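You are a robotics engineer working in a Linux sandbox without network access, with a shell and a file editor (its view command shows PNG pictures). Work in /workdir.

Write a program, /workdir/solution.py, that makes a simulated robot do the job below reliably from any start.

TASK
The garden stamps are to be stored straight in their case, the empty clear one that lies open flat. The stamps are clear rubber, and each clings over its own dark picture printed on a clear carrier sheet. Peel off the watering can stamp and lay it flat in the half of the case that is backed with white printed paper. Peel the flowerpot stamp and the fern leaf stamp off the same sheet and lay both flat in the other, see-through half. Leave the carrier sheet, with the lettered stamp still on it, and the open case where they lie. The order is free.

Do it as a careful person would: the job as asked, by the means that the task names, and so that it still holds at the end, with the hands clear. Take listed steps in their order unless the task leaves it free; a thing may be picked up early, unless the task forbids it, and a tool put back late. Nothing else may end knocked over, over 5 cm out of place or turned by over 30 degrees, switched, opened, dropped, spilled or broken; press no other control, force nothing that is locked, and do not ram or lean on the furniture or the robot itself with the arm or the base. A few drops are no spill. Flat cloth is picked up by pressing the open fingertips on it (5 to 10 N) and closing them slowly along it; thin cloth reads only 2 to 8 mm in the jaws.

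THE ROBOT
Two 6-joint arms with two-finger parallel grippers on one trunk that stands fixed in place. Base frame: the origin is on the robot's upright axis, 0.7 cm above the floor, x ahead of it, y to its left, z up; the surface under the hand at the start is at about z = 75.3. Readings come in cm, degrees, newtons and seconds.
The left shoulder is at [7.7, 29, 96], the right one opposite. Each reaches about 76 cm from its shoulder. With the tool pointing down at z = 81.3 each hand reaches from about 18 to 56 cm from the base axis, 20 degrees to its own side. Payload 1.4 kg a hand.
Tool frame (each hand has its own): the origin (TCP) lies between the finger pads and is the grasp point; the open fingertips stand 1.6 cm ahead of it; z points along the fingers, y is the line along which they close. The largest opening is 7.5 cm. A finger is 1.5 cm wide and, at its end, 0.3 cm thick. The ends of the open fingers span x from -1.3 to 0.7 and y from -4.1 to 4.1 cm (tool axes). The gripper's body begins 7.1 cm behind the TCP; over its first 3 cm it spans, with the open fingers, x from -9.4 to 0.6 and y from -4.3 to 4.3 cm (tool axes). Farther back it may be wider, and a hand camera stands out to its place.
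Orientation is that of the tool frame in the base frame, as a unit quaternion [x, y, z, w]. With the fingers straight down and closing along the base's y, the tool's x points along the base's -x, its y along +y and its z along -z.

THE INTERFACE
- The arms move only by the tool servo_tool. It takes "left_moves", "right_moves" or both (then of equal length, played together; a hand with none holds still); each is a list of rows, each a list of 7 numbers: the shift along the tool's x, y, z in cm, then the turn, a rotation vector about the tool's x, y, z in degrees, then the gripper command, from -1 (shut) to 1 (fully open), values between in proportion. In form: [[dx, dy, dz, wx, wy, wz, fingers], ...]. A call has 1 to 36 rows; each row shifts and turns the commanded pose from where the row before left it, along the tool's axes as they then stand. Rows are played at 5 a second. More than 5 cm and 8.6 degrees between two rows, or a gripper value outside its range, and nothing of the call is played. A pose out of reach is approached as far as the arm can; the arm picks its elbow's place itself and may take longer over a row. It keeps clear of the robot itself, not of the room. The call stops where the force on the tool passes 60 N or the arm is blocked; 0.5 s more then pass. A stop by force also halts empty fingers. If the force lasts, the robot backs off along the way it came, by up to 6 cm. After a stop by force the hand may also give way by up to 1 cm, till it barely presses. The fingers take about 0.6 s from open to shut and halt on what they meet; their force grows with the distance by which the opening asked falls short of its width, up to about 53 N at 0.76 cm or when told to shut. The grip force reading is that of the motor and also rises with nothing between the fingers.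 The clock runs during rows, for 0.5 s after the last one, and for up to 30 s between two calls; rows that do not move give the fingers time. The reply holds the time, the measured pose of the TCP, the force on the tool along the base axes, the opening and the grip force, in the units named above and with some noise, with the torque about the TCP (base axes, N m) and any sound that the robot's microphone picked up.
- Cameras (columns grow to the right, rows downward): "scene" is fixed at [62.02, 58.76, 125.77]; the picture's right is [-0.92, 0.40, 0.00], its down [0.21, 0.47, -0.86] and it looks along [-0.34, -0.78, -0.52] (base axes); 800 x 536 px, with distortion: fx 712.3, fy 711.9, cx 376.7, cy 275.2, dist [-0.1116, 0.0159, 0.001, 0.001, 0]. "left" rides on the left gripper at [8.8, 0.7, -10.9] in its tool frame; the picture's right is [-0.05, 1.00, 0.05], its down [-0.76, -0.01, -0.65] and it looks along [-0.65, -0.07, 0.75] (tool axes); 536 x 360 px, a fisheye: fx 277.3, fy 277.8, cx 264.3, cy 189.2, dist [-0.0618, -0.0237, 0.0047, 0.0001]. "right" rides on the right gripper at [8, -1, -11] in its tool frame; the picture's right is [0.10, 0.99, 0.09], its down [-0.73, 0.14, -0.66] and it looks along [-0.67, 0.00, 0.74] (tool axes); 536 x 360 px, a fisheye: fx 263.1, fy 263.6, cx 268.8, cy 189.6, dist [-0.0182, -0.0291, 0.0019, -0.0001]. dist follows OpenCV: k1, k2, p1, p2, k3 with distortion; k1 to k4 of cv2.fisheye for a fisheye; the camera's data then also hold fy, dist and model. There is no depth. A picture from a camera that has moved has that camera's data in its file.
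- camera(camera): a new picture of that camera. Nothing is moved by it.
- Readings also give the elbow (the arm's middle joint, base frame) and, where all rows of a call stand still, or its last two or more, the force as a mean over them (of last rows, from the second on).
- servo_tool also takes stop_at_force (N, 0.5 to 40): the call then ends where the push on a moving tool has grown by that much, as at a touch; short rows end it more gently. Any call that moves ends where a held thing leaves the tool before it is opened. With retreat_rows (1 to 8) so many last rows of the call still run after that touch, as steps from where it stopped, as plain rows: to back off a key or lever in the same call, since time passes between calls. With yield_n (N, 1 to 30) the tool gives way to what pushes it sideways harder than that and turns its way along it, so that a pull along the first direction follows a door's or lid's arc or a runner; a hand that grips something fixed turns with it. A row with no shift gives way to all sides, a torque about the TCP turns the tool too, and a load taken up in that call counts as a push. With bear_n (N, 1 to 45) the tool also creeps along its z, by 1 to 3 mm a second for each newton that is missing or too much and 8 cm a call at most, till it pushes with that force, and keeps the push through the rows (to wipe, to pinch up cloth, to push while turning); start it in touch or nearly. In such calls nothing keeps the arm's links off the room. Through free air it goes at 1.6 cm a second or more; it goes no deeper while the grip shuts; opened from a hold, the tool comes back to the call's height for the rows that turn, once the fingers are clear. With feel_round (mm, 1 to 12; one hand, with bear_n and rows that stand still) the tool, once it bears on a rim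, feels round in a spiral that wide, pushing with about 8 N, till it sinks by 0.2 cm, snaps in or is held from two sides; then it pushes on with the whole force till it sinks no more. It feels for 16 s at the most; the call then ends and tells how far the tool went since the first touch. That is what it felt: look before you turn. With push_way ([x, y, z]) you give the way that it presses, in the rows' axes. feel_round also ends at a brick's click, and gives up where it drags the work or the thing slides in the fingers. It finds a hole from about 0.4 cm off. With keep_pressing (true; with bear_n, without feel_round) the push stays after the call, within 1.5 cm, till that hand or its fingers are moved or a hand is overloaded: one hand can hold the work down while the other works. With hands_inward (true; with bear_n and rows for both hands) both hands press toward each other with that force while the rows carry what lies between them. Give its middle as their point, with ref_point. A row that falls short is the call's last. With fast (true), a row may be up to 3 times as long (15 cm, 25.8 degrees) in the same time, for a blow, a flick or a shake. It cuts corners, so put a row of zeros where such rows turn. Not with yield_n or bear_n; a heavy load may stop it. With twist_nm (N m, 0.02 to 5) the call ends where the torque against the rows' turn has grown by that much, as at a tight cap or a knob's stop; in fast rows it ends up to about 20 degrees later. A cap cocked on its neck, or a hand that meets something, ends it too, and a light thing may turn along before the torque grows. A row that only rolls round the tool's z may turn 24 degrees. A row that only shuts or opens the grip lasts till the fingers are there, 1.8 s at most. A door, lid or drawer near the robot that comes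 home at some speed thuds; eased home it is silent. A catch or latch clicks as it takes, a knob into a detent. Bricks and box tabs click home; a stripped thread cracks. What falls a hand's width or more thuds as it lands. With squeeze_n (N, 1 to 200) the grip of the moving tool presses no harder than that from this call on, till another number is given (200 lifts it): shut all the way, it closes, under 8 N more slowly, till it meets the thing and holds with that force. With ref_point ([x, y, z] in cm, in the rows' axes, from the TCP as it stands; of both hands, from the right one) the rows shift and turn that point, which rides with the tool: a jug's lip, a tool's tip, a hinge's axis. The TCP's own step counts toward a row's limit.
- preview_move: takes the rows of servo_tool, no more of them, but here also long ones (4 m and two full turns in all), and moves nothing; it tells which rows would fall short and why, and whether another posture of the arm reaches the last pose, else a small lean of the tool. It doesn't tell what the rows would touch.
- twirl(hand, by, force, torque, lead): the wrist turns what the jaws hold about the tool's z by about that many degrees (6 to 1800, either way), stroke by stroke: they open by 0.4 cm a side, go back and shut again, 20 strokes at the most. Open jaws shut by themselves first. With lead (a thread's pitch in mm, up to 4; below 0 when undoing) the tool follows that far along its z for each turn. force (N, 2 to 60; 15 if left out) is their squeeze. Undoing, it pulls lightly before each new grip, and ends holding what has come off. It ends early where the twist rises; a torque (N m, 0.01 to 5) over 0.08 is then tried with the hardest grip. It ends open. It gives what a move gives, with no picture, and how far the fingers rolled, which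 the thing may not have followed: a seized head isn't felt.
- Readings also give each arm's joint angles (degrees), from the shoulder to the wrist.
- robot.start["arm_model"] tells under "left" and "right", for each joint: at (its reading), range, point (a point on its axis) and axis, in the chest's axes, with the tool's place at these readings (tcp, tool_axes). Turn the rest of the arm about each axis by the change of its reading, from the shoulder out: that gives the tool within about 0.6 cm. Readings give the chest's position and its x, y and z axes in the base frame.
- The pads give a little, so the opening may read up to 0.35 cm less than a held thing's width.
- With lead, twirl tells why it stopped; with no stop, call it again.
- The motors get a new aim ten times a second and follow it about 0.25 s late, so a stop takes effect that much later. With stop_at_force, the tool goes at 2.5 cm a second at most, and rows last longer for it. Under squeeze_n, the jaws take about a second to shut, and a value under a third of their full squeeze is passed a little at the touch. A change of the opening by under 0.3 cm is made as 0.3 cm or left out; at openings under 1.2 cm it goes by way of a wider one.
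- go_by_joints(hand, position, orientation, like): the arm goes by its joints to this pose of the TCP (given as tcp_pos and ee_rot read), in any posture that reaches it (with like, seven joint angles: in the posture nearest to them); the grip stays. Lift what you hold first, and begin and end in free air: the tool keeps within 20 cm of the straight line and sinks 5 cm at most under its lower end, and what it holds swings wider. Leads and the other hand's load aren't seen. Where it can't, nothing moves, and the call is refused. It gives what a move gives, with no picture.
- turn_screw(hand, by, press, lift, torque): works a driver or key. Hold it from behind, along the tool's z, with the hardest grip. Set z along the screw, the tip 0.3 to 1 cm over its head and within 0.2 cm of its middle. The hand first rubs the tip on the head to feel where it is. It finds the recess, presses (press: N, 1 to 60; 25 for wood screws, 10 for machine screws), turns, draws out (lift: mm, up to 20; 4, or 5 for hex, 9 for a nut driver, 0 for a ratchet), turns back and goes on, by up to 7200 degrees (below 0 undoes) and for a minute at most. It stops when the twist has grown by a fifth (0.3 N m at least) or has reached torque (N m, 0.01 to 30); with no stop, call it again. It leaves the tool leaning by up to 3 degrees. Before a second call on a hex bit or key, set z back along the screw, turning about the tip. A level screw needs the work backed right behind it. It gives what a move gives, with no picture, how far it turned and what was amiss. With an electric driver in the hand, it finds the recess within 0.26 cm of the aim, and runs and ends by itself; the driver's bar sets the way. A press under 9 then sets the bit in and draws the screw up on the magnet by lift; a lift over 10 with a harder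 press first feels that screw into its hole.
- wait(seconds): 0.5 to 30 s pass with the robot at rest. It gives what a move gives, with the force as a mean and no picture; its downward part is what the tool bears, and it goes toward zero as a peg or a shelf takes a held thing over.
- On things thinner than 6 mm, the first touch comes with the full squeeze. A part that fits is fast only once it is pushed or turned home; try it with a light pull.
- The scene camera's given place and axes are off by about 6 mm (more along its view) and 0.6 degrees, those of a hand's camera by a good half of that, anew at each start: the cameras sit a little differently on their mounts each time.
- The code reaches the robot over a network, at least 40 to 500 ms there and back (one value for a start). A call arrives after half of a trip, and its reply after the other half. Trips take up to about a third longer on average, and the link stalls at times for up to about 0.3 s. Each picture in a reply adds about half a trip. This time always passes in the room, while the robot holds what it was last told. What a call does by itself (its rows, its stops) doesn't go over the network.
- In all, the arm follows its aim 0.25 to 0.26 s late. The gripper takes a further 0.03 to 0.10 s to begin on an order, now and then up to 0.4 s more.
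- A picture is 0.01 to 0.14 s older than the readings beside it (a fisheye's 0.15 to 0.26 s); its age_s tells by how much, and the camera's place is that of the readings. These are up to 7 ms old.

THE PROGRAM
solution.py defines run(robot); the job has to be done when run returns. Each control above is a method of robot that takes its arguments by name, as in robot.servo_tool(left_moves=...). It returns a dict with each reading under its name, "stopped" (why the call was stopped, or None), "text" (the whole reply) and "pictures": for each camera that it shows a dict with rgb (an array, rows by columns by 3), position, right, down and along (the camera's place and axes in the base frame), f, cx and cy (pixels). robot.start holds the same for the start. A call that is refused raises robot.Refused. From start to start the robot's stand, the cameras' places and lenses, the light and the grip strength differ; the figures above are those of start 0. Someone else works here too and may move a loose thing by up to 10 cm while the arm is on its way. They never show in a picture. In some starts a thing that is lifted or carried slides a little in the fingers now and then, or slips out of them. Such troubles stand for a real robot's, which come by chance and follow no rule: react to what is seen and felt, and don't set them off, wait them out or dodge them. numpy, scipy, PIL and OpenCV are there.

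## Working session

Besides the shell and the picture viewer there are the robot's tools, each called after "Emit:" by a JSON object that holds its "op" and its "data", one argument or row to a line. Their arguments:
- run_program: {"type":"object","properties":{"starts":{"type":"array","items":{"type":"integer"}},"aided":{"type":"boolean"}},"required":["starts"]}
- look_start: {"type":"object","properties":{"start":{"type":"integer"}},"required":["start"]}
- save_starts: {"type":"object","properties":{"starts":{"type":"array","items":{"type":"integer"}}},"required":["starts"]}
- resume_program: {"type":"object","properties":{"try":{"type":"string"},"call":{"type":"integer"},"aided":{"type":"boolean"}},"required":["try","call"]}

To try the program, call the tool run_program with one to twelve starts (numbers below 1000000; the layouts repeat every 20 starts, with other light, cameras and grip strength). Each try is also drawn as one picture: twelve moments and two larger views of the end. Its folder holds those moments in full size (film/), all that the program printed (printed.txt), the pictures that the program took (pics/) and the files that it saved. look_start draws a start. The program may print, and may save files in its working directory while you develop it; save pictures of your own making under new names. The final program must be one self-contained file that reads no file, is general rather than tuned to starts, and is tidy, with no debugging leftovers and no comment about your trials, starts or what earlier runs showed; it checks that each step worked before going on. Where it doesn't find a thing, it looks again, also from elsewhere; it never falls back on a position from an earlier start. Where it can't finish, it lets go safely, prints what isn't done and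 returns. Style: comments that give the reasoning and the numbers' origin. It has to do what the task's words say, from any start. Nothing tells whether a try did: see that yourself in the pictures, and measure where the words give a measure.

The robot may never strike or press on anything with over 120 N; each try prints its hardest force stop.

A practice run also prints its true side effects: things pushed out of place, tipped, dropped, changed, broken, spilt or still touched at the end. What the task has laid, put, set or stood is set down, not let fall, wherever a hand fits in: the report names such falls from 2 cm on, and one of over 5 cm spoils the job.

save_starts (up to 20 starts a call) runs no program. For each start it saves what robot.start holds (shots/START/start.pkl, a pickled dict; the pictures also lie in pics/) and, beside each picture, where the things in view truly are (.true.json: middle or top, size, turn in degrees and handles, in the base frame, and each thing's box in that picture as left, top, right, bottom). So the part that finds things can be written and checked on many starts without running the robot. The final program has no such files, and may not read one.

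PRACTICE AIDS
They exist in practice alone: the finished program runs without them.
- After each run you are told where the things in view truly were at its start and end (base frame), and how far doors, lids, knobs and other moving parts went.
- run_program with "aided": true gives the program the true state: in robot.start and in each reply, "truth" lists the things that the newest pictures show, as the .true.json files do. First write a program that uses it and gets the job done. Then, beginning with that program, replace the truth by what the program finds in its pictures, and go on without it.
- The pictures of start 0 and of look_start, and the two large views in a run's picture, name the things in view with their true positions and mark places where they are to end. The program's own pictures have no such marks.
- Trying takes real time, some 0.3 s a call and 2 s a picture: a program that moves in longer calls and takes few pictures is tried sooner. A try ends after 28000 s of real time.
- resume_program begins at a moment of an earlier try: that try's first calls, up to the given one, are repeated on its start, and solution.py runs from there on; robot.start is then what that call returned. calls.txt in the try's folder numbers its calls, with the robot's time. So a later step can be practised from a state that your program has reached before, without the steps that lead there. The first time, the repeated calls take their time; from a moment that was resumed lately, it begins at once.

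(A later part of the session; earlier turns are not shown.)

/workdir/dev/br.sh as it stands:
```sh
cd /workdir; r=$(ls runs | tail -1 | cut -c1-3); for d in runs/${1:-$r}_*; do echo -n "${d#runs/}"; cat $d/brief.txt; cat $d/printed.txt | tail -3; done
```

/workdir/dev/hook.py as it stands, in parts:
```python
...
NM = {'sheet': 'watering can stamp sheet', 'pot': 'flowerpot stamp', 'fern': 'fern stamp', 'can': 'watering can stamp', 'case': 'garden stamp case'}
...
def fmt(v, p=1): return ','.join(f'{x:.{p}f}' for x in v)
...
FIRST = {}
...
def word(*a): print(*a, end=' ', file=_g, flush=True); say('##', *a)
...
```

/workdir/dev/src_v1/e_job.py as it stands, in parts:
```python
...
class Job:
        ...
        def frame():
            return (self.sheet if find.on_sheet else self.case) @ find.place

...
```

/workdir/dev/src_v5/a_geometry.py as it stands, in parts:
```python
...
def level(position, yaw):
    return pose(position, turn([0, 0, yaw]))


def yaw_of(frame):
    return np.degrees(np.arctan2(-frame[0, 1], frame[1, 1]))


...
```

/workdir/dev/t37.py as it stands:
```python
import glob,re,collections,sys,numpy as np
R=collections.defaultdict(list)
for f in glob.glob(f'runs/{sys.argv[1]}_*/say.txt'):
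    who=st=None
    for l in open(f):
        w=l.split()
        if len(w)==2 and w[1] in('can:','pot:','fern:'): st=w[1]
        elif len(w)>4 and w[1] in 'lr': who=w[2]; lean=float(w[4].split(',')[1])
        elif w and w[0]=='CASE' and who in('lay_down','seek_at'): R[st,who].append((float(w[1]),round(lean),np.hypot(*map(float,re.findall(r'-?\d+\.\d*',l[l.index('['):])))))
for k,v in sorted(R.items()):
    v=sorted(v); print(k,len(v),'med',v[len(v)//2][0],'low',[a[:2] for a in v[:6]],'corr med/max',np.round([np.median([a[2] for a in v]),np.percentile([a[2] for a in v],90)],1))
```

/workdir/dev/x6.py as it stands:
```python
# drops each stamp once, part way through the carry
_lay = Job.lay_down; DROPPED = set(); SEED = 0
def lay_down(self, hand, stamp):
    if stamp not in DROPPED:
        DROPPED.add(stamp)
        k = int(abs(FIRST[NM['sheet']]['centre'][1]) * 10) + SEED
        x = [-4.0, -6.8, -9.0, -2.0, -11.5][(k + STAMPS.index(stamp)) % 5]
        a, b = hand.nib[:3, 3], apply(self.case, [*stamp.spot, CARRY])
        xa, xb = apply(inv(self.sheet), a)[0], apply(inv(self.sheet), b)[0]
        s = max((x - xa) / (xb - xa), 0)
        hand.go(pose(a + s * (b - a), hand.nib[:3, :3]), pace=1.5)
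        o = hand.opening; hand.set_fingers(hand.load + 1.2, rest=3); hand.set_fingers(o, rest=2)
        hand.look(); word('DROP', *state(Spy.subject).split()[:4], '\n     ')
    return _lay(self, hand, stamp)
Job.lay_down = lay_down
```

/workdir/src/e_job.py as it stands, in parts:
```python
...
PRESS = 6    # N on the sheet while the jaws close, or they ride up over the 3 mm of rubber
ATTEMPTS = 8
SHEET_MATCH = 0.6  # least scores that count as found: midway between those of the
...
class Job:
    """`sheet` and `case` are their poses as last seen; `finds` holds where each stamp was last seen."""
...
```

```bash
cd /workdir; sh dev/br.sh | cut -c1-1000; python3 dev/t37.py 036
```

```text
036_start102
0 can: cal0.08 | l28 n22 x0.12 w3.31@36 s2 bare z1.4-3.2 C@86 0.75(1.5,7.8,-5) DONE sh0.0,0.0,0.0/0.0,0.0 
86 pot: cal0.06 | r33 n24 x-0.01 w3.02@123 s1 LEFT@126:lift_off bare z1.3-2.6 C@172 0.73(4.5,-7.9,-0) DONE sh0.0,0.0,0.0/-0.1,0.0 
172 fern: | r45 n22 x0.11 w5.51@202 s2 w4.75@208 HELD | r43 n18 x-0.12 w5.0@239 | r48 n24 x0.00 w5.18@277 S@286 0.82(2.0,-4.5,-0) TRUE fern(2.0,-4.4) y0 t0 | r46 n22 x-0.02 w5.47@316 s2 w3.31@325 COVERED z0.0-0.3 STAYED S@351 0.79(2.0,-4.5,-1) TRUE fern(2.1,-4.3) y0 t0 | r47 n26 x0.00 w5.15@386 | r45 n24 x0.09 w5.51@426 s3 w4.86@433 HELD | r46 n22 x0.04 w4.79@476 LAG2@485 S@486 0.79(2.0,-4.5,-1) TRUE fern(1.9,-4.4) y0 t0 | r44 n20 x-0.13 w5.47@514 s8 w4.93@527 HELD | r44 n22 x-0.12 w5.36@566 s5 w5.08@574 HELD | r44 n80 x-0.06 w4.75@675 S@685 0.83(2.0,-4.5,-1) TRUE fern(2.1,-4.3) y0 t0 | r45 n24 x0.12 w5.51@717 s4 w3.28@730 bare z1.9-3.9 C@778 0.67(-2.2,-8.2,-0) DONE sh0.3,-1.6,0.0/-0.1,0.0 
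END t0 z0.1-0.4 t0 z0.1-0.4 t0 z0.1-0.4 case -0.1,0.0,0.0 
 036_start104
0 can: cal0.05 | l26 n51 x0.02 w3.34@65 s2 bare z1.6-3.5 C@113 0.70(2.4,8.2,-5) DONE sh-0.2,0.1,0.0/0.1,-0.1 
113 pot: cal0.07 | r30 n22 x0.20 w3.02@150 s2 bare z1.3-2.6 C@202 0.56(4.5,-7.4,5) C@204 0.51(4.7,-7.4,5) . . C@210 0.63(4.7,-7.3,-0) DONE sh-0.2,-0.2,0.0/-0.1,-0.2 
210 fern: | r42 n96 x0.09 w5.6@312 s1 w3.38@321 bare z1.0-3.0 C@369 0.68(-1.1,-7.9,-5) DONE sh-0.2,-1.1,0.0/-0.1,-0.2 
END t0 z0.0-0.3 t0 z0.0-0.3 t0 z0.0-0.3 case -0.1,-0.2,0.0 
 036_start105
0 can: cal0.05 | r14 n22 x0.04 w3.33@36 s2 bare z1.8-3.6 C@84 0.68(1.8,7.2,-5) DONE sh0.0,-0.1,0.1/0.0,-0.1 
84 pot: | r14 n22 x0.16 w3.03@114 s1 LEFT@117:lift_off bare z2.0-3.4 C@160 0.74(4.4,-7.5,-0) DONE sh0.0,-0.1,0.1/0.0,-0.1 
160 fern: | r14 n20 x-0.06 w5.51@186 s5 w3.33@198 bare z2.2-4.2 C@239 0.73(-1.4,-8.1,-0) DONE sh0.0,-0.5,0.1/0.0,-0.1 
END t0 z0.1-0.4 t0 z0.1-0.4 t0 z0.1-0.4 case 0.0,-0.1,0.0 
 036_start108
0 can: cal0.08 | l14 n24 x0.12 w3.33@38 s2 bare z1.9-3.7 C@84 0.78(1.7,8.1,-0) DONE sh0.0,-0.1,0.0/0.0,-0.1 
84 pot: | l14 n24 x-0.00 w3.02@118 s1 bare z1.7-3.0 C@168 0.72(4.5,-7.2,-0) DONE sh0.0,-0.1,0.0/0.0,-0.1 
168 fern: | l14 n20 x-0.03 w5.52@194 s6 w3.3@208 bare z2.0-4.0 case0.58 C@254 0.69(-1.1,-7.0,-0) DONE sh0.1,-1.2,0.0/-0.1,0.0 
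END t0 z0.1-0.4 t0 z0.1-0.4 t0 z0.1-0.4 case -0.1,0.0,0.0 
 036_start125
0 can: cal0.06 | r14 n24 x0.03 w3.35@38 s2 bare z1.8-3.6 C@88 0.82(1.9,7.4,-0) DONE sh0.0,0.0,0.1/0.0,-0.1 
88 pot: | r13 n22 x-0.13 w3.01@118 s2 bare z2.3-3.6 C@163 0.75(4.6,-8.0,-0) DONE sh0.0,-0.1,0.1/0.0,-0.1 
163 fern: | r14 n24 x0.02 w5.49@193 s4 w3.35@204 bare z2.3-4.3 C@246 0.72(-1.1,-7.7,-0) DONE sh0.0,-0.3,0.1/-0.1,-0.2 
END t0 z0.1-0.4 t0 z0.1-0.4 t0 z0.1-0.4 case -0.1,-0.2,0.0 
 
('can:', 'lay_down') 5 med 0.64 low [(0.59, 25), (0.61, 14), (0.64, 25), (0.67, 10), (0.7, 10)] corr med/max [1.2 1.6]
('can:', 'seek_at') 5 med 0.74 low [(0.67, 5), (0.72, 5), (0.74, 4), (0.74, 5), (0.75, 4)] corr med/max [0.3 0.6]
('fern:', 'lay_down') 5 med 0.62 low [(0.58, 11), (0.59, 10), (0.62, 10), (0.62, 25), (0.64, 25)] corr med/max [0.3 0.7]
('fern:', 'seek_at') 5 med 0.68 low [(0.66, 3), (0.67, 3), (0.68, 3), (0.71, 4), (0.74, 4)] corr med/max [0.3 0.7]
('pot:', 'lay_down') 5 med 0.63 low [(0.59, 13), (0.61, 11), (0.63, 10), (0.65, 25), (0.67, 24)] corr med/max [0.3 1.2]
('pot:', 'seek_at') 7 med 0.68 low [(0.59, 17), (0.62, 4), (0.67, 4), (0.68, 4), (0.68, 8), (0.69, 12)] corr med/max [0.4 0.7]
```

```bash
cd /workdir && sed -i 's/^ATTEMPTS = 8$/ATTEMPTS = 12/' src/e_job.py && cp -r src dev/src_v6; cat > dev/x12.py <<'E'
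# the sheet / case are 10 cm from where the program believes them
_g12 = np.random.RandomState(0); DONE12 = set()
def _shift(frame, key):
    if key in DONE12: return frame
    DONE12.add(key)
    a = np.radians(abs(FIRST[NM['sheet']]['centre'][1]) * 1000 + len(DONE12) * 100)
    d = np.array([10 * np.cos(a), 10 * np.sin(a), 0]); d[0] = np.clip(frame[0, 3] + d[0], 27, 62) - frame[0, 3]
    word(f'SHIFT({fmt(d[:2], 0)})')
    return level(frame[:3, 3] + d, yaw_of(frame) + _g12.uniform(-15, 15))
_hover12, _lay12 = Job.hover, Job.lay_down
def hover(self, hand, stamp, *a):
    if stamp.name != 'fern leaf': self.sheet = _shift(self.sheet, ('s', stamp.name))
    return _hover12(self, hand, stamp, *a)
def lay_down(self, hand, stamp):
    self.case = _shift(self.case, ('c', stamp.name))
    return _lay12(self, hand, stamp)
Job.hover, Job.lay_down = hover, lay_down
E
sh dev/mk.sh dev/x12.py dev/x6.py
```

```text
(no output)
```

Emit:
{"op": "run_program", "data": {
  "starts": [1,5,7,9,50],
  "aided": true
}}

```text
start 1: the program ran to its end; ended at 846 s after 547 calls; force stops 0; side effects: stamp fern doesn't lie flat; picture: runs/037_start1/film.png
truly, at the start (base frame, cm): watering can stamp middle [50.0, 9.0, 77.0], turned -6.0 degrees; garden stamp case cover tray top [32.6, 12.6, 76.9], turned -96.0 degrees; flowerpot stamp middle [47.1, -1.6, 77.0], turned -6.0 degrees; garden stamp case base tray top [31.1, -2.2, 76.9], turned -96.0 degrees; fern stamp middle [51.4, -0.5, 77.0], turned -6.0 degrees; garden stamp case middle [31.1, -2.4, 77.0], turned -96.0 degrees; garden stamp case lid middle [32.6, 13.2, 76.9], turned to 90.0 degrees (shut 0.0, open 90.0); garden stamp case sleeve middle [32.6, 12.7, 76.7], turned to -0.0 degrees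 (shut 0.0, open 5.0); garden stamp case spine middle [31.8, 5.2, 76.7], turned to 90.0 degrees (shut 0.0, open 90.0); thank-you stamp middle [49.9, 4.6, 77.0], turned -6.0 degrees; watering can stamp sheet middle [49.8, 4.0, 76.8], turned -6.0 degrees; cardstock sheet middle [57.2, 28.4, 76.7], its own corners [[49.2, 36.0, 76.7], [47.3, 23.5, 76.7], [65.2, 20.8, 76.7], [67.1, 33.4, 76.7]], 100% lying open; tea stamp case spine middle [65.0, -23.6, 78.0], turned to -0.0 degrees (shut 0.0, open 90.0); tea stamp case sleeve middle [64.4, -30.2, 78.7], turned to -0.0 degrees (shut 0.0, open 5.0); tea stamp case lid middle [64.3, -30.7, 78.5], turned to -0.0 degrees (shut 0.0, open 90.0); tea stamp case middle [64.4, -30.3, 77.6], turned -96.0 degrees
truly, at the end (base frame, cm): watering can stamp middle [34.9, 12.2, 77.1], turned -7.0 degrees; garden stamp case cover tray top [32.5, 12.6, 76.9], turned -96.0 degrees; flowerpot stamp middle [35.8, -2.6, 77.1], turned -8.0 degrees; garden stamp case base tray top [31.0, -2.3, 76.9], turned -96.0 degrees; fern stamp middle [40.2, -2.3, 77.5], turned -5.0 degrees; garden stamp case lid middle [32.6, 13.2, 76.9], turned to 90.0 degrees (shut 0.0, open 90.0); garden stamp case sleeve middle [32.5, 12.7, 76.7], turned to -0.0 degrees (shut 0.0, open 5.0); garden stamp case spine middle [31.8, 5.2, 76.7], turned to 90.0 degrees (shut 0.0, open 90.0); garden stamp case middle [31.0, -2.4, 77.0], turned -96.0 degrees; cardstock sheet middle [57.2, 28.4, 76.7], its own corners [[49.2, 36.0, 76.7], [47.3, 23.5, 76.7], [65.2, 20.8, 76.7], [67.1, 33.4, 76.7]], 100% lying open; grid paper pad middle [55.2, -43.8, 77.0], turned -96.0 degrees; thank-you stamp middle [49.7, 3.4, 77.0], turned -4.0 degrees; watering can stamp sheet middle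 [49.6, 2.8, 76.9], turned -4.0 degrees; tea stamp case sleeve middle [64.4, -30.2, 78.7], turned to -0.0 degrees (shut 0.0, open 5.0); cardstock sheet middle [59.2, 43.8, 76.7], its own corners [[50.5, 50.7, 76.7], [49.8, 38.0, 76.7], [67.8, 36.9, 76.7], [68.6, 49.6, 76.7]], 100% lying open; tea stamp case lid middle [64.3, -30.7, 78.5], turned to -0.0 degrees (shut 0.0, open 90.0)
truly, parts that move: garden stamp case lid turns from 0 (shut) to 90 (open) degrees: 90 at the start, 90 to 90 on the way, 90 at the end; garden stamp case sleeve turns from 0 (shut) to 5 (open) degrees: -0 at the start, -0 to -0 on the way, -0 at the end; garden stamp case spine turns from 0 (shut) to 90 (open) degrees: 90 at the start, 90 to 90 on the way, 90 at the end; tea stamp case spine turns from 0 (shut) to 90 (open) degrees: -0 at the start, -0 to -0 on the way, -0 at the end; tea stamp case sleeve turns from 0 (shut) to 5 (open) degrees: -0 at the start, -0 to -0 on the way, -0 at the end; tea stamp case lid turns from 0 (shut) to 90 (open) degrees: -0 at the start, -0 to -0 on the way, -0 at the end
Not done: the fern leaf stamp, because it is nowhere to be seen.

start 5: the program ran to its end; ended at 836 s after 544 calls; force stops 0; side effects: stamp pot doesn't lie flat; picture: runs/037_start5/film.png
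truly, at the start (base frame, cm): watering can stamp middle [44.5, 0.4, 76.2], turned -5.0 degrees; garden stamp case cover tray top [27.0, 3.9, 76.1], turned -95.0 degrees; flowerpot stamp middle [41.6, -10.2, 76.2], turned -5.0 degrees; garden stamp case base tray top [25.6, -10.9, 76.1], turned -95.0 degrees; fern stamp middle [45.9, -9.2, 76.2], turned -5.0 degrees; garden stamp case middle [25.6, -11.0, 76.2], turned -95.0 degrees; watering can stamp sheet middle [44.3, -4.6, 76.0], turned -5.0 degrees; thank-you stamp middle [44.3, -4.0, 76.2], turned -5.0 degrees; garden stamp case spine middle [26.3, -3.4, 75.9], turned to 90.0 degrees (shut 0.0, open 90.0); garden stamp case sleeve middle [27.0, 4.1, 75.9], turned to -0.0 degrees (shut 0.0, open 5.0); garden stamp case lid middle [27.1, 4.5, 76.1], turned to 90.0 degrees (shut 0.0, open 90.0); tea stamp case spine middle [59.6, -32.2, 77.2], turned to -0.0 degrees (shut 0.0, open 90.0); desk mat middle [61.5, -6.2, 75.9], turned -95.0 degrees; cardstock sheet middle [53.5, 35.2, 75.9], its own corners [[44.9, 42.1, 75.9], [44.1, 29.4, 75.9], [62.2, 28.3, 75.9], [62.9, 41.0, 75.9]], 100% lying open; tea stamp case sleeve middle [59.0, -38.8, 77.9], turned to -0.0 degrees (shut 0.0, open 5.0); tea stamp case lid middle [58.9, -39.3, 77.7], turned to -0.0 degrees (shut 0.0, open 90.0)
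truly, at the end (base frame, cm): watering can stamp middle [29.4, 3.1, 76.3], turned -7.0 degrees; garden stamp case cover tray top [27.0, 3.9, 76.1], turned -95.0 degrees; flowerpot stamp middle [35.6, -10.9, 76.5], turned -3.0 degrees; garden stamp case base tray top [25.6, -10.9, 76.1], turned -95.0 degrees; fern stamp middle [24.7, -10.8, 76.3], turned -7.0 degrees; garden stamp case middle [25.6, -11.0, 76.2], turned -95.0 degrees; cardstock sheet middle [51.6, 19.8, 75.9], its own corners [[43.6, 27.4, 75.9], [41.7, 14.8, 75.9], [59.6, 12.2, 75.9], [61.5, 24.8, 75.9]], 100% lying open; garden stamp case lid middle [27.1, 4.6, 76.1], turned to 90.0 degrees (shut 0.0, open 90.0); cardstock sheet middle [53.5, 35.2, 75.9], its own corners [[44.9, 42.1, 75.9], [44.1, 29.4, 75.9], [62.2, 28.3, 75.9], [62.9, 41.0, 75.9]], 100% lying open; garden stamp case sleeve middle [27.0, 4.1, 75.9], turned to -0.0 degrees (shut 0.0, open 5.0); garden stamp case spine middle [26.3, -3.4, 75.9], turned to 90.0 degrees (shut 0.0, open 90.0); watering can stamp sheet middle [44.2, -6.0, 76.1], turned -4.0 degrees; thank-you stamp middle [44.2, -5.4, 76.2], turned -4.0 degrees; tea stamp case spine middle [59.6, -32.2, 77.2], turned to -0.0 degrees (shut 0.0, open 90.0); tea stamp case sleeve middle [59.0, -38.8, 77.9], turned to -0.0 degrees (shut 0.0, open 5.0); tea stamp case lid middle [58.9, -39.3, 77.7], turned to -0.0 degrees (shut 0.0, open 90.0)
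truly, parts that move: garden stamp case spine turns from 0 (shut) to 90 (open) degrees: 90 at the start, 90 to 90 on the way, 90 at the end; garden stamp case sleeve turns from 0 (shut) to 5 (open) degrees: -0 at the start, -0 to -0 on the way, -0 at the end; garden stamp case lid turns from 0 (shut) to 90 (open) degrees: 90 at the start, 90 to 90 on the way, 90 at the end; tea stamp case spine turns from 0 (shut) to 90 (open) degrees: -0 at the start, -0 to -0 on the way, -0 at the end; tea stamp case sleeve turns from 0 (shut) to 5 (open) degrees: -0 at the start, -0 to -0 on the way, -0 at the end; tea stamp case lid turns from 0 (shut) to 90 (open) degrees: -0 at the start, -0 to -0 on the way, -0 at the end; butterfly stamp case spine turns from 0 (shut) to 90 (open) degrees: 0 at the start, 0 to 0 on the way, 0 at the end; leaf stamp case spine turns from 0 (shut) to 90 (open) degrees: 0 at the start, 0 to 0 on the way, 0 at the end
Not done: the flowerpot stamp, because it is nowhere to be seen.

start 7: the program ran to its end; ended at 781 s after 610 calls; force stops 0; side effects: none; picture: runs/037_start7/film.png
truly, at the start (base frame, cm): watering can stamp middle [50.1, -3.1, 77.3], turned 0.0 degrees; garden stamp case cover tray top [32.4, -1.3, 77.2], turned -90.0 degrees; flowerpot stamp middle [48.3, -13.9, 77.3], turned 0.0 degrees; garden stamp case base tray top [32.5, -16.2, 77.2], turned -90.0 degrees; fern stamp middle [52.5, -12.5, 77.3], turned 0.0 degrees; garden stamp case lid middle [32.4, -0.7, 77.2], turned to 90.0 degrees (shut 0.0, open 90.0); garden stamp case sleeve middle [32.4, -1.2, 77.0], turned to -0.0 degrees (shut 0.0, open 5.0); garden stamp case spine middle [32.5, -8.7, 77.1], turned to 90.0 degrees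 (shut 0.0, open 90.0); garden stamp case middle [32.5, -16.3, 77.3], turned -90.0 degrees; thank-you stamp middle [50.5, -7.5, 77.3], turned 0.0 degrees; watering can stamp sheet middle [50.5, -8.1, 77.2], turned 0.0 degrees; cardstock sheet middle [55.3, 16.9, 77.0], its own corners [[46.6, 23.7, 77.0], [46.0, 11.0, 77.0], [64.1, 10.2, 77.0], [64.7, 22.8, 77.0]], 100% lying open; cardstock sheet middle [55.7, 32.4, 77.0], its own corners [[46.4, 38.4, 77.0], [46.9, 25.7, 77.0], [65.0, 26.5, 77.0], [64.5, 39.1, 77.0]], 100% lying open
truly, at the end (base frame, cm): watering can stamp middle [34.5, -1.7, 77.4], turned -1.0 degrees; garden stamp case cover tray top [32.4, -1.3, 77.2], turned -89.0 degrees; flowerpot stamp middle [37.2, -16.3, 77.4], turned -1.0 degrees; garden stamp case base tray top [32.5, -16.2, 77.2], turned -89.0 degrees; fern stamp middle [31.6, -16.5, 77.4], turned 2.0 degrees; garden stamp case middle [32.5, -16.3, 77.3], turned -89.0 degrees; garden stamp case spine middle [32.4, -8.7, 77.1], turned to 90.0 degrees (shut 0.0, open 90.0); cardstock sheet middle [55.7, 32.4, 77.0], its own corners [[46.4, 38.4, 77.0], [46.9, 25.7, 77.0], [65.0, 26.5, 77.0], [64.5, 39.1, 77.0]], 100% lying open; garden stamp case sleeve middle [32.4, -1.2, 77.0], turned to -0.0 degrees (shut 0.0, open 5.0); cardstock sheet middle [55.3, 16.9, 77.0], its own corners [[46.6, 23.7, 77.0], [46.0, 11.0, 77.0], [64.1, 10.2, 77.0], [64.7, 22.8, 77.0]], 100% lying open; garden stamp case lid middle [32.4, -0.7, 77.2], turned to 90.0 degrees (shut 0.0, open 90.0); watering can stamp sheet middle [50.5, -7.9, 77.2], turned 0.0 degrees; thank-you stamp middle [50.5, -7.3, 77.3], turned 0.0 degrees; tea stamp case spine middle [68.4, -34.0, 78.3], turned to -0.0 degrees (shut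 0.0, open 90.0); tea stamp case sleeve middle [68.4, -40.7, 79.0], turned to -0.0 degrees (shut 0.0, open 5.0); tea stamp case lid middle [68.4, -41.2, 78.8], turned to -0.0 degrees (shut 0.0, open 90.0)
truly, parts that move: garden stamp case lid turns from 0 (shut) to 90 (open) degrees: 90 at the start, 90 to 90 on the way, 90 at the end; garden stamp case sleeve turns from 0 (shut) to 5 (open) degrees: -0 at the start, -0 to -0 on the way, -0 at the end; garden stamp case spine turns from 0 (shut) to 90 (open) degrees: 90 at the start, 90 to 90 on the way, 90 at the end; tea stamp case spine turns from 0 (shut) to 90 (open) degrees: -0 at the start, -0 to -0 on the way, -0 at the end; tea stamp case sleeve turns from 0 (shut) to 5 (open) degrees: -0 at the start, -0 to -0 on the way, -0 at the end; tea stamp case lid turns from 0 (shut) to 90 (open) degrees: -0 at the start, -0 to -0 on the way, -0 at the end; butterfly stamp case spine turns from 0 (shut) to 90 (open) degrees: 0 at the start, 0 to 0 on the way, 0 at the end

start 9: the program ran to its end; ended at 759 s after 536 calls; force stops 0; side effects: none; picture: runs/037_start9/film.png
truly, at the start (base frame, cm): watering can stamp middle [58.7, 12.7, 75.6], turned 4.0 degrees; garden stamp case cover tray top [40.9, 13.4, 75.5], turned -86.0 degrees; flowerpot stamp middle [57.6, 1.8, 75.6], turned 4.0 degrees; garden stamp case base tray top [42.0, -1.5, 75.5], turned -86.0 degrees; fern stamp middle [61.7, 3.5, 75.6], turned 4.0 degrees; garden stamp case middle [42.0, -1.6, 75.6], turned -86.0 degrees; garden stamp case lid middle [40.9, 14.0, 75.5], turned to 90.0 degrees (shut 0.0, open 90.0); garden stamp case sleeve middle [40.9, 13.5, 75.3], turned to -0.0 degrees (shut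 0.0, open 5.0); garden stamp case spine middle [41.4, 6.0, 75.3], turned to 90.0 degrees (shut 0.0, open 90.0); watering can stamp sheet middle [59.4, 7.8, 75.4], turned 4.0 degrees; thank-you stamp middle [59.3, 8.4, 75.6], turned 4.0 degrees
truly, at the end (base frame, cm): watering can stamp middle [44.0, 13.9, 75.6], turned 1.0 degrees; garden stamp case cover tray top [40.6, 13.5, 75.5], turned -86.0 degrees; flowerpot stamp middle [46.5, -1.0, 75.6], turned 9.0 degrees; garden stamp case base tray top [41.6, -1.4, 75.5], turned -86.0 degrees; fern stamp middle [40.7, -1.0, 75.7], turned 5.0 degrees; garden stamp case lid middle [40.5, 14.1, 75.5], turned to 90.0 degrees (shut 0.0, open 90.0); garden stamp case sleeve middle [40.6, 13.6, 75.3], turned to -0.0 degrees (shut 0.0, open 5.0); garden stamp case spine middle [41.1, 6.1, 75.3], turned to 90.0 degrees (shut 0.0, open 90.0); garden stamp case middle [41.6, -1.5, 75.6], turned -86.0 degrees; cardstock sheet middle [62.5, 33.1, 75.2], its own corners [[53.4, 39.2, 75.2], [53.6, 26.5, 75.2], [71.7, 26.9, 75.2], [71.5, 39.6, 75.2]], 100% lying open; thank-you stamp middle [59.4, 7.7, 75.6], turned 5.0 degrees; watering can stamp sheet middle [59.5, 7.1, 75.5], turned 5.0 degrees; cardstock sheet middle [61.9, 48.6, 75.2], its own corners [[52.3, 53.9, 75.2], [53.6, 41.3, 75.2], [71.6, 43.2, 75.2], [70.3, 55.8, 75.2]], 100% lying open
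truly, parts that move: garden stamp case lid turns from 0 (shut) to 90 (open) degrees: 90 at the start, 90 to 90 on the way, 90 at the end; garden stamp case sleeve turns from 0 (shut) to 5 (open) degrees: -0 at the start, -0 to -0 on the way, -0 at the end; garden stamp case spine turns from 0 (shut) to 90 (open) degrees: 90 at the start, 90 to 90 on the way, 90 at the end; tea stamp case spine turns from 0 (shut) to 90 (open) degrees: -0 at the start, -0 to -0 on the way, -0 at the end; butterfly stamp case spine turns from 0 (shut) to 90 (open) degrees: 0 at the start, 0 to 0 on the way, 0 at the end; tea stamp case sleeve turns from 0 (shut) to 5 (open) degrees: -0 at the start, -0 to -0 on the way, -0 at the end; tea stamp case lid turns from 0 (shut) to 90 (open) degrees: -0 at the start, -0 to -0 on the way, -0 at the end

start 50: the program ran to its end; ended at 1800 s after 993 calls; force stops 0; side effects: none; picture: runs/037_start50/film.png
truly, at the start (base frame, cm): watering can stamp middle [56.2, 11.3, 77.3], turned 5.0 degrees; garden stamp case cover tray top [38.3, 11.7, 77.2], turned -85.0 degrees; flowerpot stamp middle [55.2, 0.4, 77.3], turned 5.0 degrees; garden stamp case base tray top [39.6, -3.2, 77.2], turned -85.0 degrees; fern stamp middle [59.3, 2.2, 77.3], turned 5.0 degrees; garden stamp case lid middle [38.3, 12.3, 77.2], turned to 90.0 degrees (shut 0.0, open 90.0); garden stamp case sleeve middle [38.3, 11.8, 76.9], turned to -0.0 degrees (shut 0.0, open 5.0); garden stamp case middle [39.6, -3.3, 77.3], turned -85.0 degrees; garden stamp case spine middle [39.0, 4.3, 77.0], turned to 90.0 degrees (shut 0.0, open 90.0); thank-you stamp middle [56.8, 7.0, 77.3], turned 5.0 degrees; watering can stamp sheet middle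 [56.9, 6.4, 77.1], turned 5.0 degrees; cardstock sheet middle [59.7, 31.7, 76.9], its own corners [[50.5, 37.7, 76.9], [50.9, 25.0, 76.9], [69.0, 25.6, 76.9], [68.5, 38.3, 76.9]], 100% lying open; cardstock sheet middle [58.9, 47.2, 76.9], its own corners [[49.1, 52.4, 76.9], [50.7, 39.8, 76.9], [68.6, 42.0, 76.9], [67.1, 54.6, 76.9]], 100% lying open; tea stamp case spine middle [76.8, -18.0, 78.2], turned to -0.0 degrees (shut 0.0, open 90.0); desk mat middle [74.1, 7.8, 77.0], turned -85.0 degrees; tea stamp case sleeve middle [77.4, -24.7, 78.9], turned to -0.0 degrees (shut 0.0, open 5.0)
truly, at the end (base frame, cm): watering can stamp middle [41.0, 12.2, 77.3], turned 3.0 degrees; garden stamp case cover tray top [38.3, 11.7, 77.2], turned -86.0 degrees; flowerpot stamp middle [44.3, -3.4, 77.3], turned 3.0 degrees; garden stamp case base tray top [39.4, -3.1, 77.2], turned -86.0 degrees; fern stamp middle [50.1, -0.8, 77.1], turned 5.0 degrees; garden stamp case lid middle [38.3, 12.3, 77.2], turned to 90.0 degrees (shut 0.0, open 90.0); garden stamp case sleeve middle [38.3, 11.9, 76.9], turned to -0.0 degrees (shut 0.0, open 5.0); garden stamp case spine middle [38.8, 4.3, 77.0], turned to 90.0 degrees (shut 0.0, open 90.0); garden stamp case middle [39.4, -3.3, 77.3], turned -86.0 degrees; cardstock sheet middle [59.7, 31.7, 76.9], its own corners [[50.5, 37.7, 76.9], [50.9, 25.0, 76.9], [69.0, 25.6, 76.9], [68.5, 38.3, 76.9]], 100% lying open; thank-you stamp middle [56.4, 6.5, 77.3], turned 5.0 degrees; watering can stamp sheet middle [56.5, 5.9, 77.1], turned 5.0 degrees; cardstock sheet middle [58.9, 47.2, 76.9], its own corners [[49.1, 52.4, 76.9], [50.7, 39.8, 76.9], [68.6, 42.0, 76.9], [67.1, 54.6, 76.9]], 100% lying open
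truly, parts that move: garden stamp case lid turns from 0 (shut) to 90 (open) degrees: 90 at the start, 89.9 to 90 on the way, 90 at the end; garden stamp case sleeve turns from 0 (shut) to 5 (open) degrees: -0 at the start, -0 to -0 on the way, -0 at the end; garden stamp case spine turns from 0 (shut) to 90 (open) degrees: 90 at the start, 89.9 to 90 on the way, 90 at the end; tea stamp case spine turns from 0 (shut) to 90 (open) degrees: -0 at the start, -0 to -0 on the way, -0 at the end; tea stamp case sleeve turns from 0 (shut) to 5 (open) degrees: -0 at the start, -0 to -0 on the way, -0 at the end; tea stamp case lid turns from 0 (shut) to 90 (open) degrees: -0 at the start, -0 to -0 on the way, -0 at the end; butterfly stamp case spine turns from 0 (shut) to 90 (open) degrees: 0 at the start, 0 to 0 on the way, 0 at the end
Not done: the fern leaf stamp, because it is nowhere to be seen.
```

```bash
cd /workdir; sh dev/br.sh | cut -c1-900
```

```text
037_start1
0 can: cal0.06 SHIFT(-8,6) | l15 n24 x0.08 w3.34@40 s2 LEFT@47:lift_off bare z2.0-3.6 DROP can(-2.6,5.5) y-1 t1 z0.0-0.4 
      SHIFT(-4,-9) . . S@96 0.68(-3.3,5.4,-1) TRUE can(-2.6,5.5) y-1 t1 | l14 n24 x0.09 w2.46@132 C@175 0.65(1.6,7.4,-0) DONE sh0.0,-0.2,0.1/0.0,0.0 
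175 pot: SHIFT(9,-3) | l15 n24 x0.12 w3.0@209 s1 LEFT@212:lift_off bare z1.9-3.2 DROP pot(-6.6,-6.1) y0 t3 z-0.2-0.3 
      SHIFT(2,10) . . S@271 0.53(-6.8,-6.2,1) S@273 0.50(-6.5,-6.1,-9) S@275 0.55(-6.7,-6.2,-2) S@277 0.57(-6.8,-6.1,-2) S@279 0.51(-6.9,-6.2,6) S@281 0.54(-6.8,-6.2,1) . TRUE pot(-6.6,-6.1) y0 t3 | l14 n26 x0.12 w2.27@320 C@366 0.73(4.4,-7.2,-0) DONE sh0.0,-0.1,0.1/-0.1,0.0 
366 fern: cal0.08 | r16 n38 x-0.01 w5.5@415 s4 w3.36@426 bare z2.4-4.4 DROP fern(-8.8,-6.1) y0 t22 z0.1-1.3 
      SHIFT(-5,-0) . . . . case0.57 . . . TRUE fern(-8.9,-6.2) y0 t22 | r13 n16 x0.00 w3.61@518 COVERED z0.1-1.3 STAYED . . . case0.55 . . . TRUE fern(-9.0,-5.7) y-1 t22 
END t22 z0.1-1.3 t0 z0.1-0.4 t0 z0.1-0.4 case -0.1,0.0,0.0 
 Not done: the fern leaf stamp, because it is nowhere to be seen.
037_start5
0 can: cal0.05 SHIFT(9,3) fit0.05 | r14 n24 x-0.01 w3.33@45 s2 bare z1.9-3.9 DROP can(-5.5,5.0) y0 t6 z0.0-1.0 
      SHIFT(1,9) 61 !! right hand out of reach, approached as far as the arm can: row 10 (row 10: the arm would meet the other arm; s
case0.57 . . S@105 0.55(-6.1,4.9,4) S@107 0.55(-6.2,4.9,4) case0.54 S@109 0.60(-6.2,4.9,4) S@111 0.63(-6.1,5.0,4) TRUE can(-5.5,5.0) y0 t6 | r14 n24 x-0.04 w2.59@146 LEFT@163:touch_down LEFT@164:touch_down C@194 0.75(1.4,7.0,-0) DONE sh0.1,0.1,0.1/0.0,-0.1 
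194 pot: SHIFT(-8,-6) | r14 n22 x0.08 w3.01@226 s1 LEFT@229:lift_off bare z2.1-3.4 DROP pot(-8.1,-7.1) y2 t22 z-0.2-1.3 
      SHIFT(8,-6) case0.40 . . . . case0.55 . . . TRUE pot(-8.1,-7.1) y2 t22 | r14 n22 x-0.07 w2.24@326 COVERED z-0.2-1.3 STAYED . . . case0.56 . . . TRUE pot(-8.2,-6.6) y2 t22 
360 fern: | r14 n22 x-0.08 w5.5@388 s6 w3.46@401 bare z2.3-4.3 DROP fern(-1.9,-4.9) y0 t2 z0.1-0.5 
      SHIFT(5,9) . . . S@457 0.50(-1.9,-5.0,2) . . . TRUE fern(-1.9,-4.9) y0 t2 | r14 n22 x-0.02 w3.26@499 C@541 0.76(-1.1,-7.5,-5) DONE sh-0.1,-1.4,0.1/0.0,0.0 
END t0 z0.1-0.4 t22 z-0.2-1.3 t0 z0.1-0.4 case 0.0,0.0,0.0 
 Not done: the flowerpot stamp, because it is nowhere to be seen.
037_start50
0 can: cal0.08 SHIFT(5,3) | l14 n22 x0.04 w3.36@38 s2 bare z1.5-3.3 DROP can(-10.4,6.3) y-1 t6 z0.1-1.0 
      SHIFT(-5,9) C@93 0.54(6.3,7.2,-5) C@95 0.51(7.1,7.1,-5) . C@99 0.61(7.6,8.0,-5) C@101 0.52(6.5,7.3,30) C@103 0.61(6.4,6.8,-0) TRUE can(-10.4,6.3) y-1 t6 | l14 n12 x0.11 w2.37@127 C@172 0.74(2.2,8.1,-0) DONE sh0.0,-0.1,0.0/0.1,0.0 
172 pot: cal0.10 cal0.05 cal0.22 SHIFT(-8,-6) | r26 n65 x0.11 w3.01@257 s2 STAYED LEFT@276:lift_off S@284 0.83(-2.2,-5.6,-1) TRUE pot(-2.1,-5.5) y1 t0 | r24 n24 x0.07 w3.01@318 s2 bare z1.6-2.9 DROP pot(-3.5,-6.0) y1 t0 z0.0-0.3 
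      SHIFT(8,-6) case0.46 . . S@381 0.59(-3.4,-5.9,-1) S@383 0.62(-3.5,-6.0,9) TRUE pot(-3.5,-6.0) y1 t0 | r20 n22 x0.18 w2.08@417 C@464 0.70(4.7,-8.0,-0) DONE sh-0.4,-0.4,0.0/0.0,0.0 
464 fern: | r36 n73 x-0.04 w5.54@543 s0 w3.33@550 bare z1.9-4.0 DROP fern(-7.0,-6.1) y0 t2 z-0.2-0.1 
      SHIFT(5,9) . C@602 0.53(-9.0,-11.7,-5) . . . . . TRUE fern(-7.0,-6.1) y0 t2 | r14 n14 x-0.01 w5.15@636 | r14 n12 x-0.05 w5.22@665 | r13 n13 x-0.08 w5.15@697 fit0.11 fit0.63 . . . case0.54 . . . TRUE fern(-7.0,-6.1) y0 t2 | r14 n13 x0.14 w5.47@743 s0 w3.46@750 . C@798 0.54(-9.1,-11.6,-5) . . case0.58 . . . TRUE fern(-7.0,-6.1) y0 t2 | r14 n12 x0.10 w5.76@828 s5 w3.58@841 . . . . . . . TRUE fern(-7.0,-6.1) y0 t2 | r14 n11 x0.02 w6.14@919 s2 w3.55@930 . . . LAG2@983 . case0.58 . . . TRUE fern(-7.0,-6.1) y0 t2 
END t2 z-0.2-0.1 t0 z0.1-0.4 t0 z0.1-0.4 case -0.2,0.0,0.0 
 Not done: the fern leaf stamp, because it is nowhere to be seen.
037_start7
0 can: cal0.05 SHIFT(2,-10) | r14 n22 x-0.05 w3.33@38 s2 bare z1.6-3.3 DROP can(-5.7,5.2) y-1 t5 z-0.1-0.8 
      SHIFT(9,3) case0.38 . . S@102 0.61(-6.2,5.3,0) TRUE can(-5.7,5.2) y-1 t6 | r14 n24 x0.06 w2.44@138 C@185 0.73(0.9,7.5,-0) DONE sh0.0,0.2,0.0/0.0,0.0 
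185 pot: SHIFT(-5,9) | r14 n24 x-0.01 w3.02@219 s2 bare z2.1-3.3 DROP pot(-8.3,-7.8) y-1 t24 z-0.3-1.3 
      SHIFT(-7,-6) . . . . . . . TRUE pot(-8.3,-7.8) y-1 t24 | r14 n22 x0.01 w2.17@316 COVERED z-0.3-1.3 STAYED S@340 0.51(-8.1,-7.8,2) . . . . . TRUE pot(-8.3,-7.8) y-1 t24 | r14 n24 x0.01 w2.03@383 C@428 0.75(4.4,-7.5,-0) DONE sh0.0,0.3,0.0/0.0,0.0 
428 fern: | r14 n22 x-0.03 w5.51@456 s6 w3.39@469 bare z2.0-4.0 DROP fern(-2.0,-6.0) y0 t0 z0.0-0.3 
      SHIFT(8,-6) case0.48 . C@523 0.58(-9.2,-2.0,-5) S@525 0.72(-2.0,-6.0,-2) TRUE fern(-2.0,-6.0) y0 t0 | r14 n24 x0.03 w3.33@563 C@607 0.72(-1.3,-7.8,-0) DONE sh0.0,0.2,0.0/0.0,0.0 
END t0 z0.0-0.3 t0 z0.0-0.3 t0 z0.0-0.3 case 0.0,0.0,0.0 
 037_start9
0 can: cal0.05 SHIFT(2,-3) | l16 n22 x0.08 w3.33@38 s2 bare z1.5-3.2 DROP can(-0.8,5.5) y-2 t0 z0.0-0.3 
      SHIFT(2,10) case0.49 . . S@102 0.71(-1.6,5.5,-1) TRUE can(-0.8,5.5) y-2 t0 | l14 n22 x0.02 w3.33@134 s2 C@185 0.76(2.5,7.9,-5) DONE sh0.1,0.3,0.0/-0.6,0.1 
185 pot: SHIFT(-10,0) | l26 n18 x0.12 w3.0@213 s2 bare z2.1-3.3 DROP pot(-10.8,-7.0) y5 t2 z0.1-0.4 
      SHIFT(2,-10) case0.52 C@266 0.68(7.4,-5.7,5) TRUE pot(-10.8,-7.1) y5 t2 | l14 n11 x0.08 w3.03@287 s0 C@332 0.80(4.7,-7.5,5) DONE sh0.0,0.5,0.0/-0.4,0.1 
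332 fern: | l34 n26 x0.09 w5.51@366 s3 w3.4@376 bare z1.4-3.4 DROP fern(-4.3,-4.4) y-1 t2 z0.0-0.4 
      SHIFT(9,3) case0.49 . . . S@438 0.56(-4.2,-4.5,-3) S@440 0.57(-4.2,-4.6,-1) S@442 0.50(-4.2,-4.5,-2) . . TRUE fern(-4.3,-4.4) y-1 t2 | l22 n22 x-0.11 w3.29@485 C@533 0.71(-1.0,-7.2,-0) DONE sh0.1,-0.7,0.1/-0.4,0.1 
END t0 z0.1-0.4 t0 z0.1-0.4 t0 z0.1-0.4 case -0.4,0.1,0.0 
 
```

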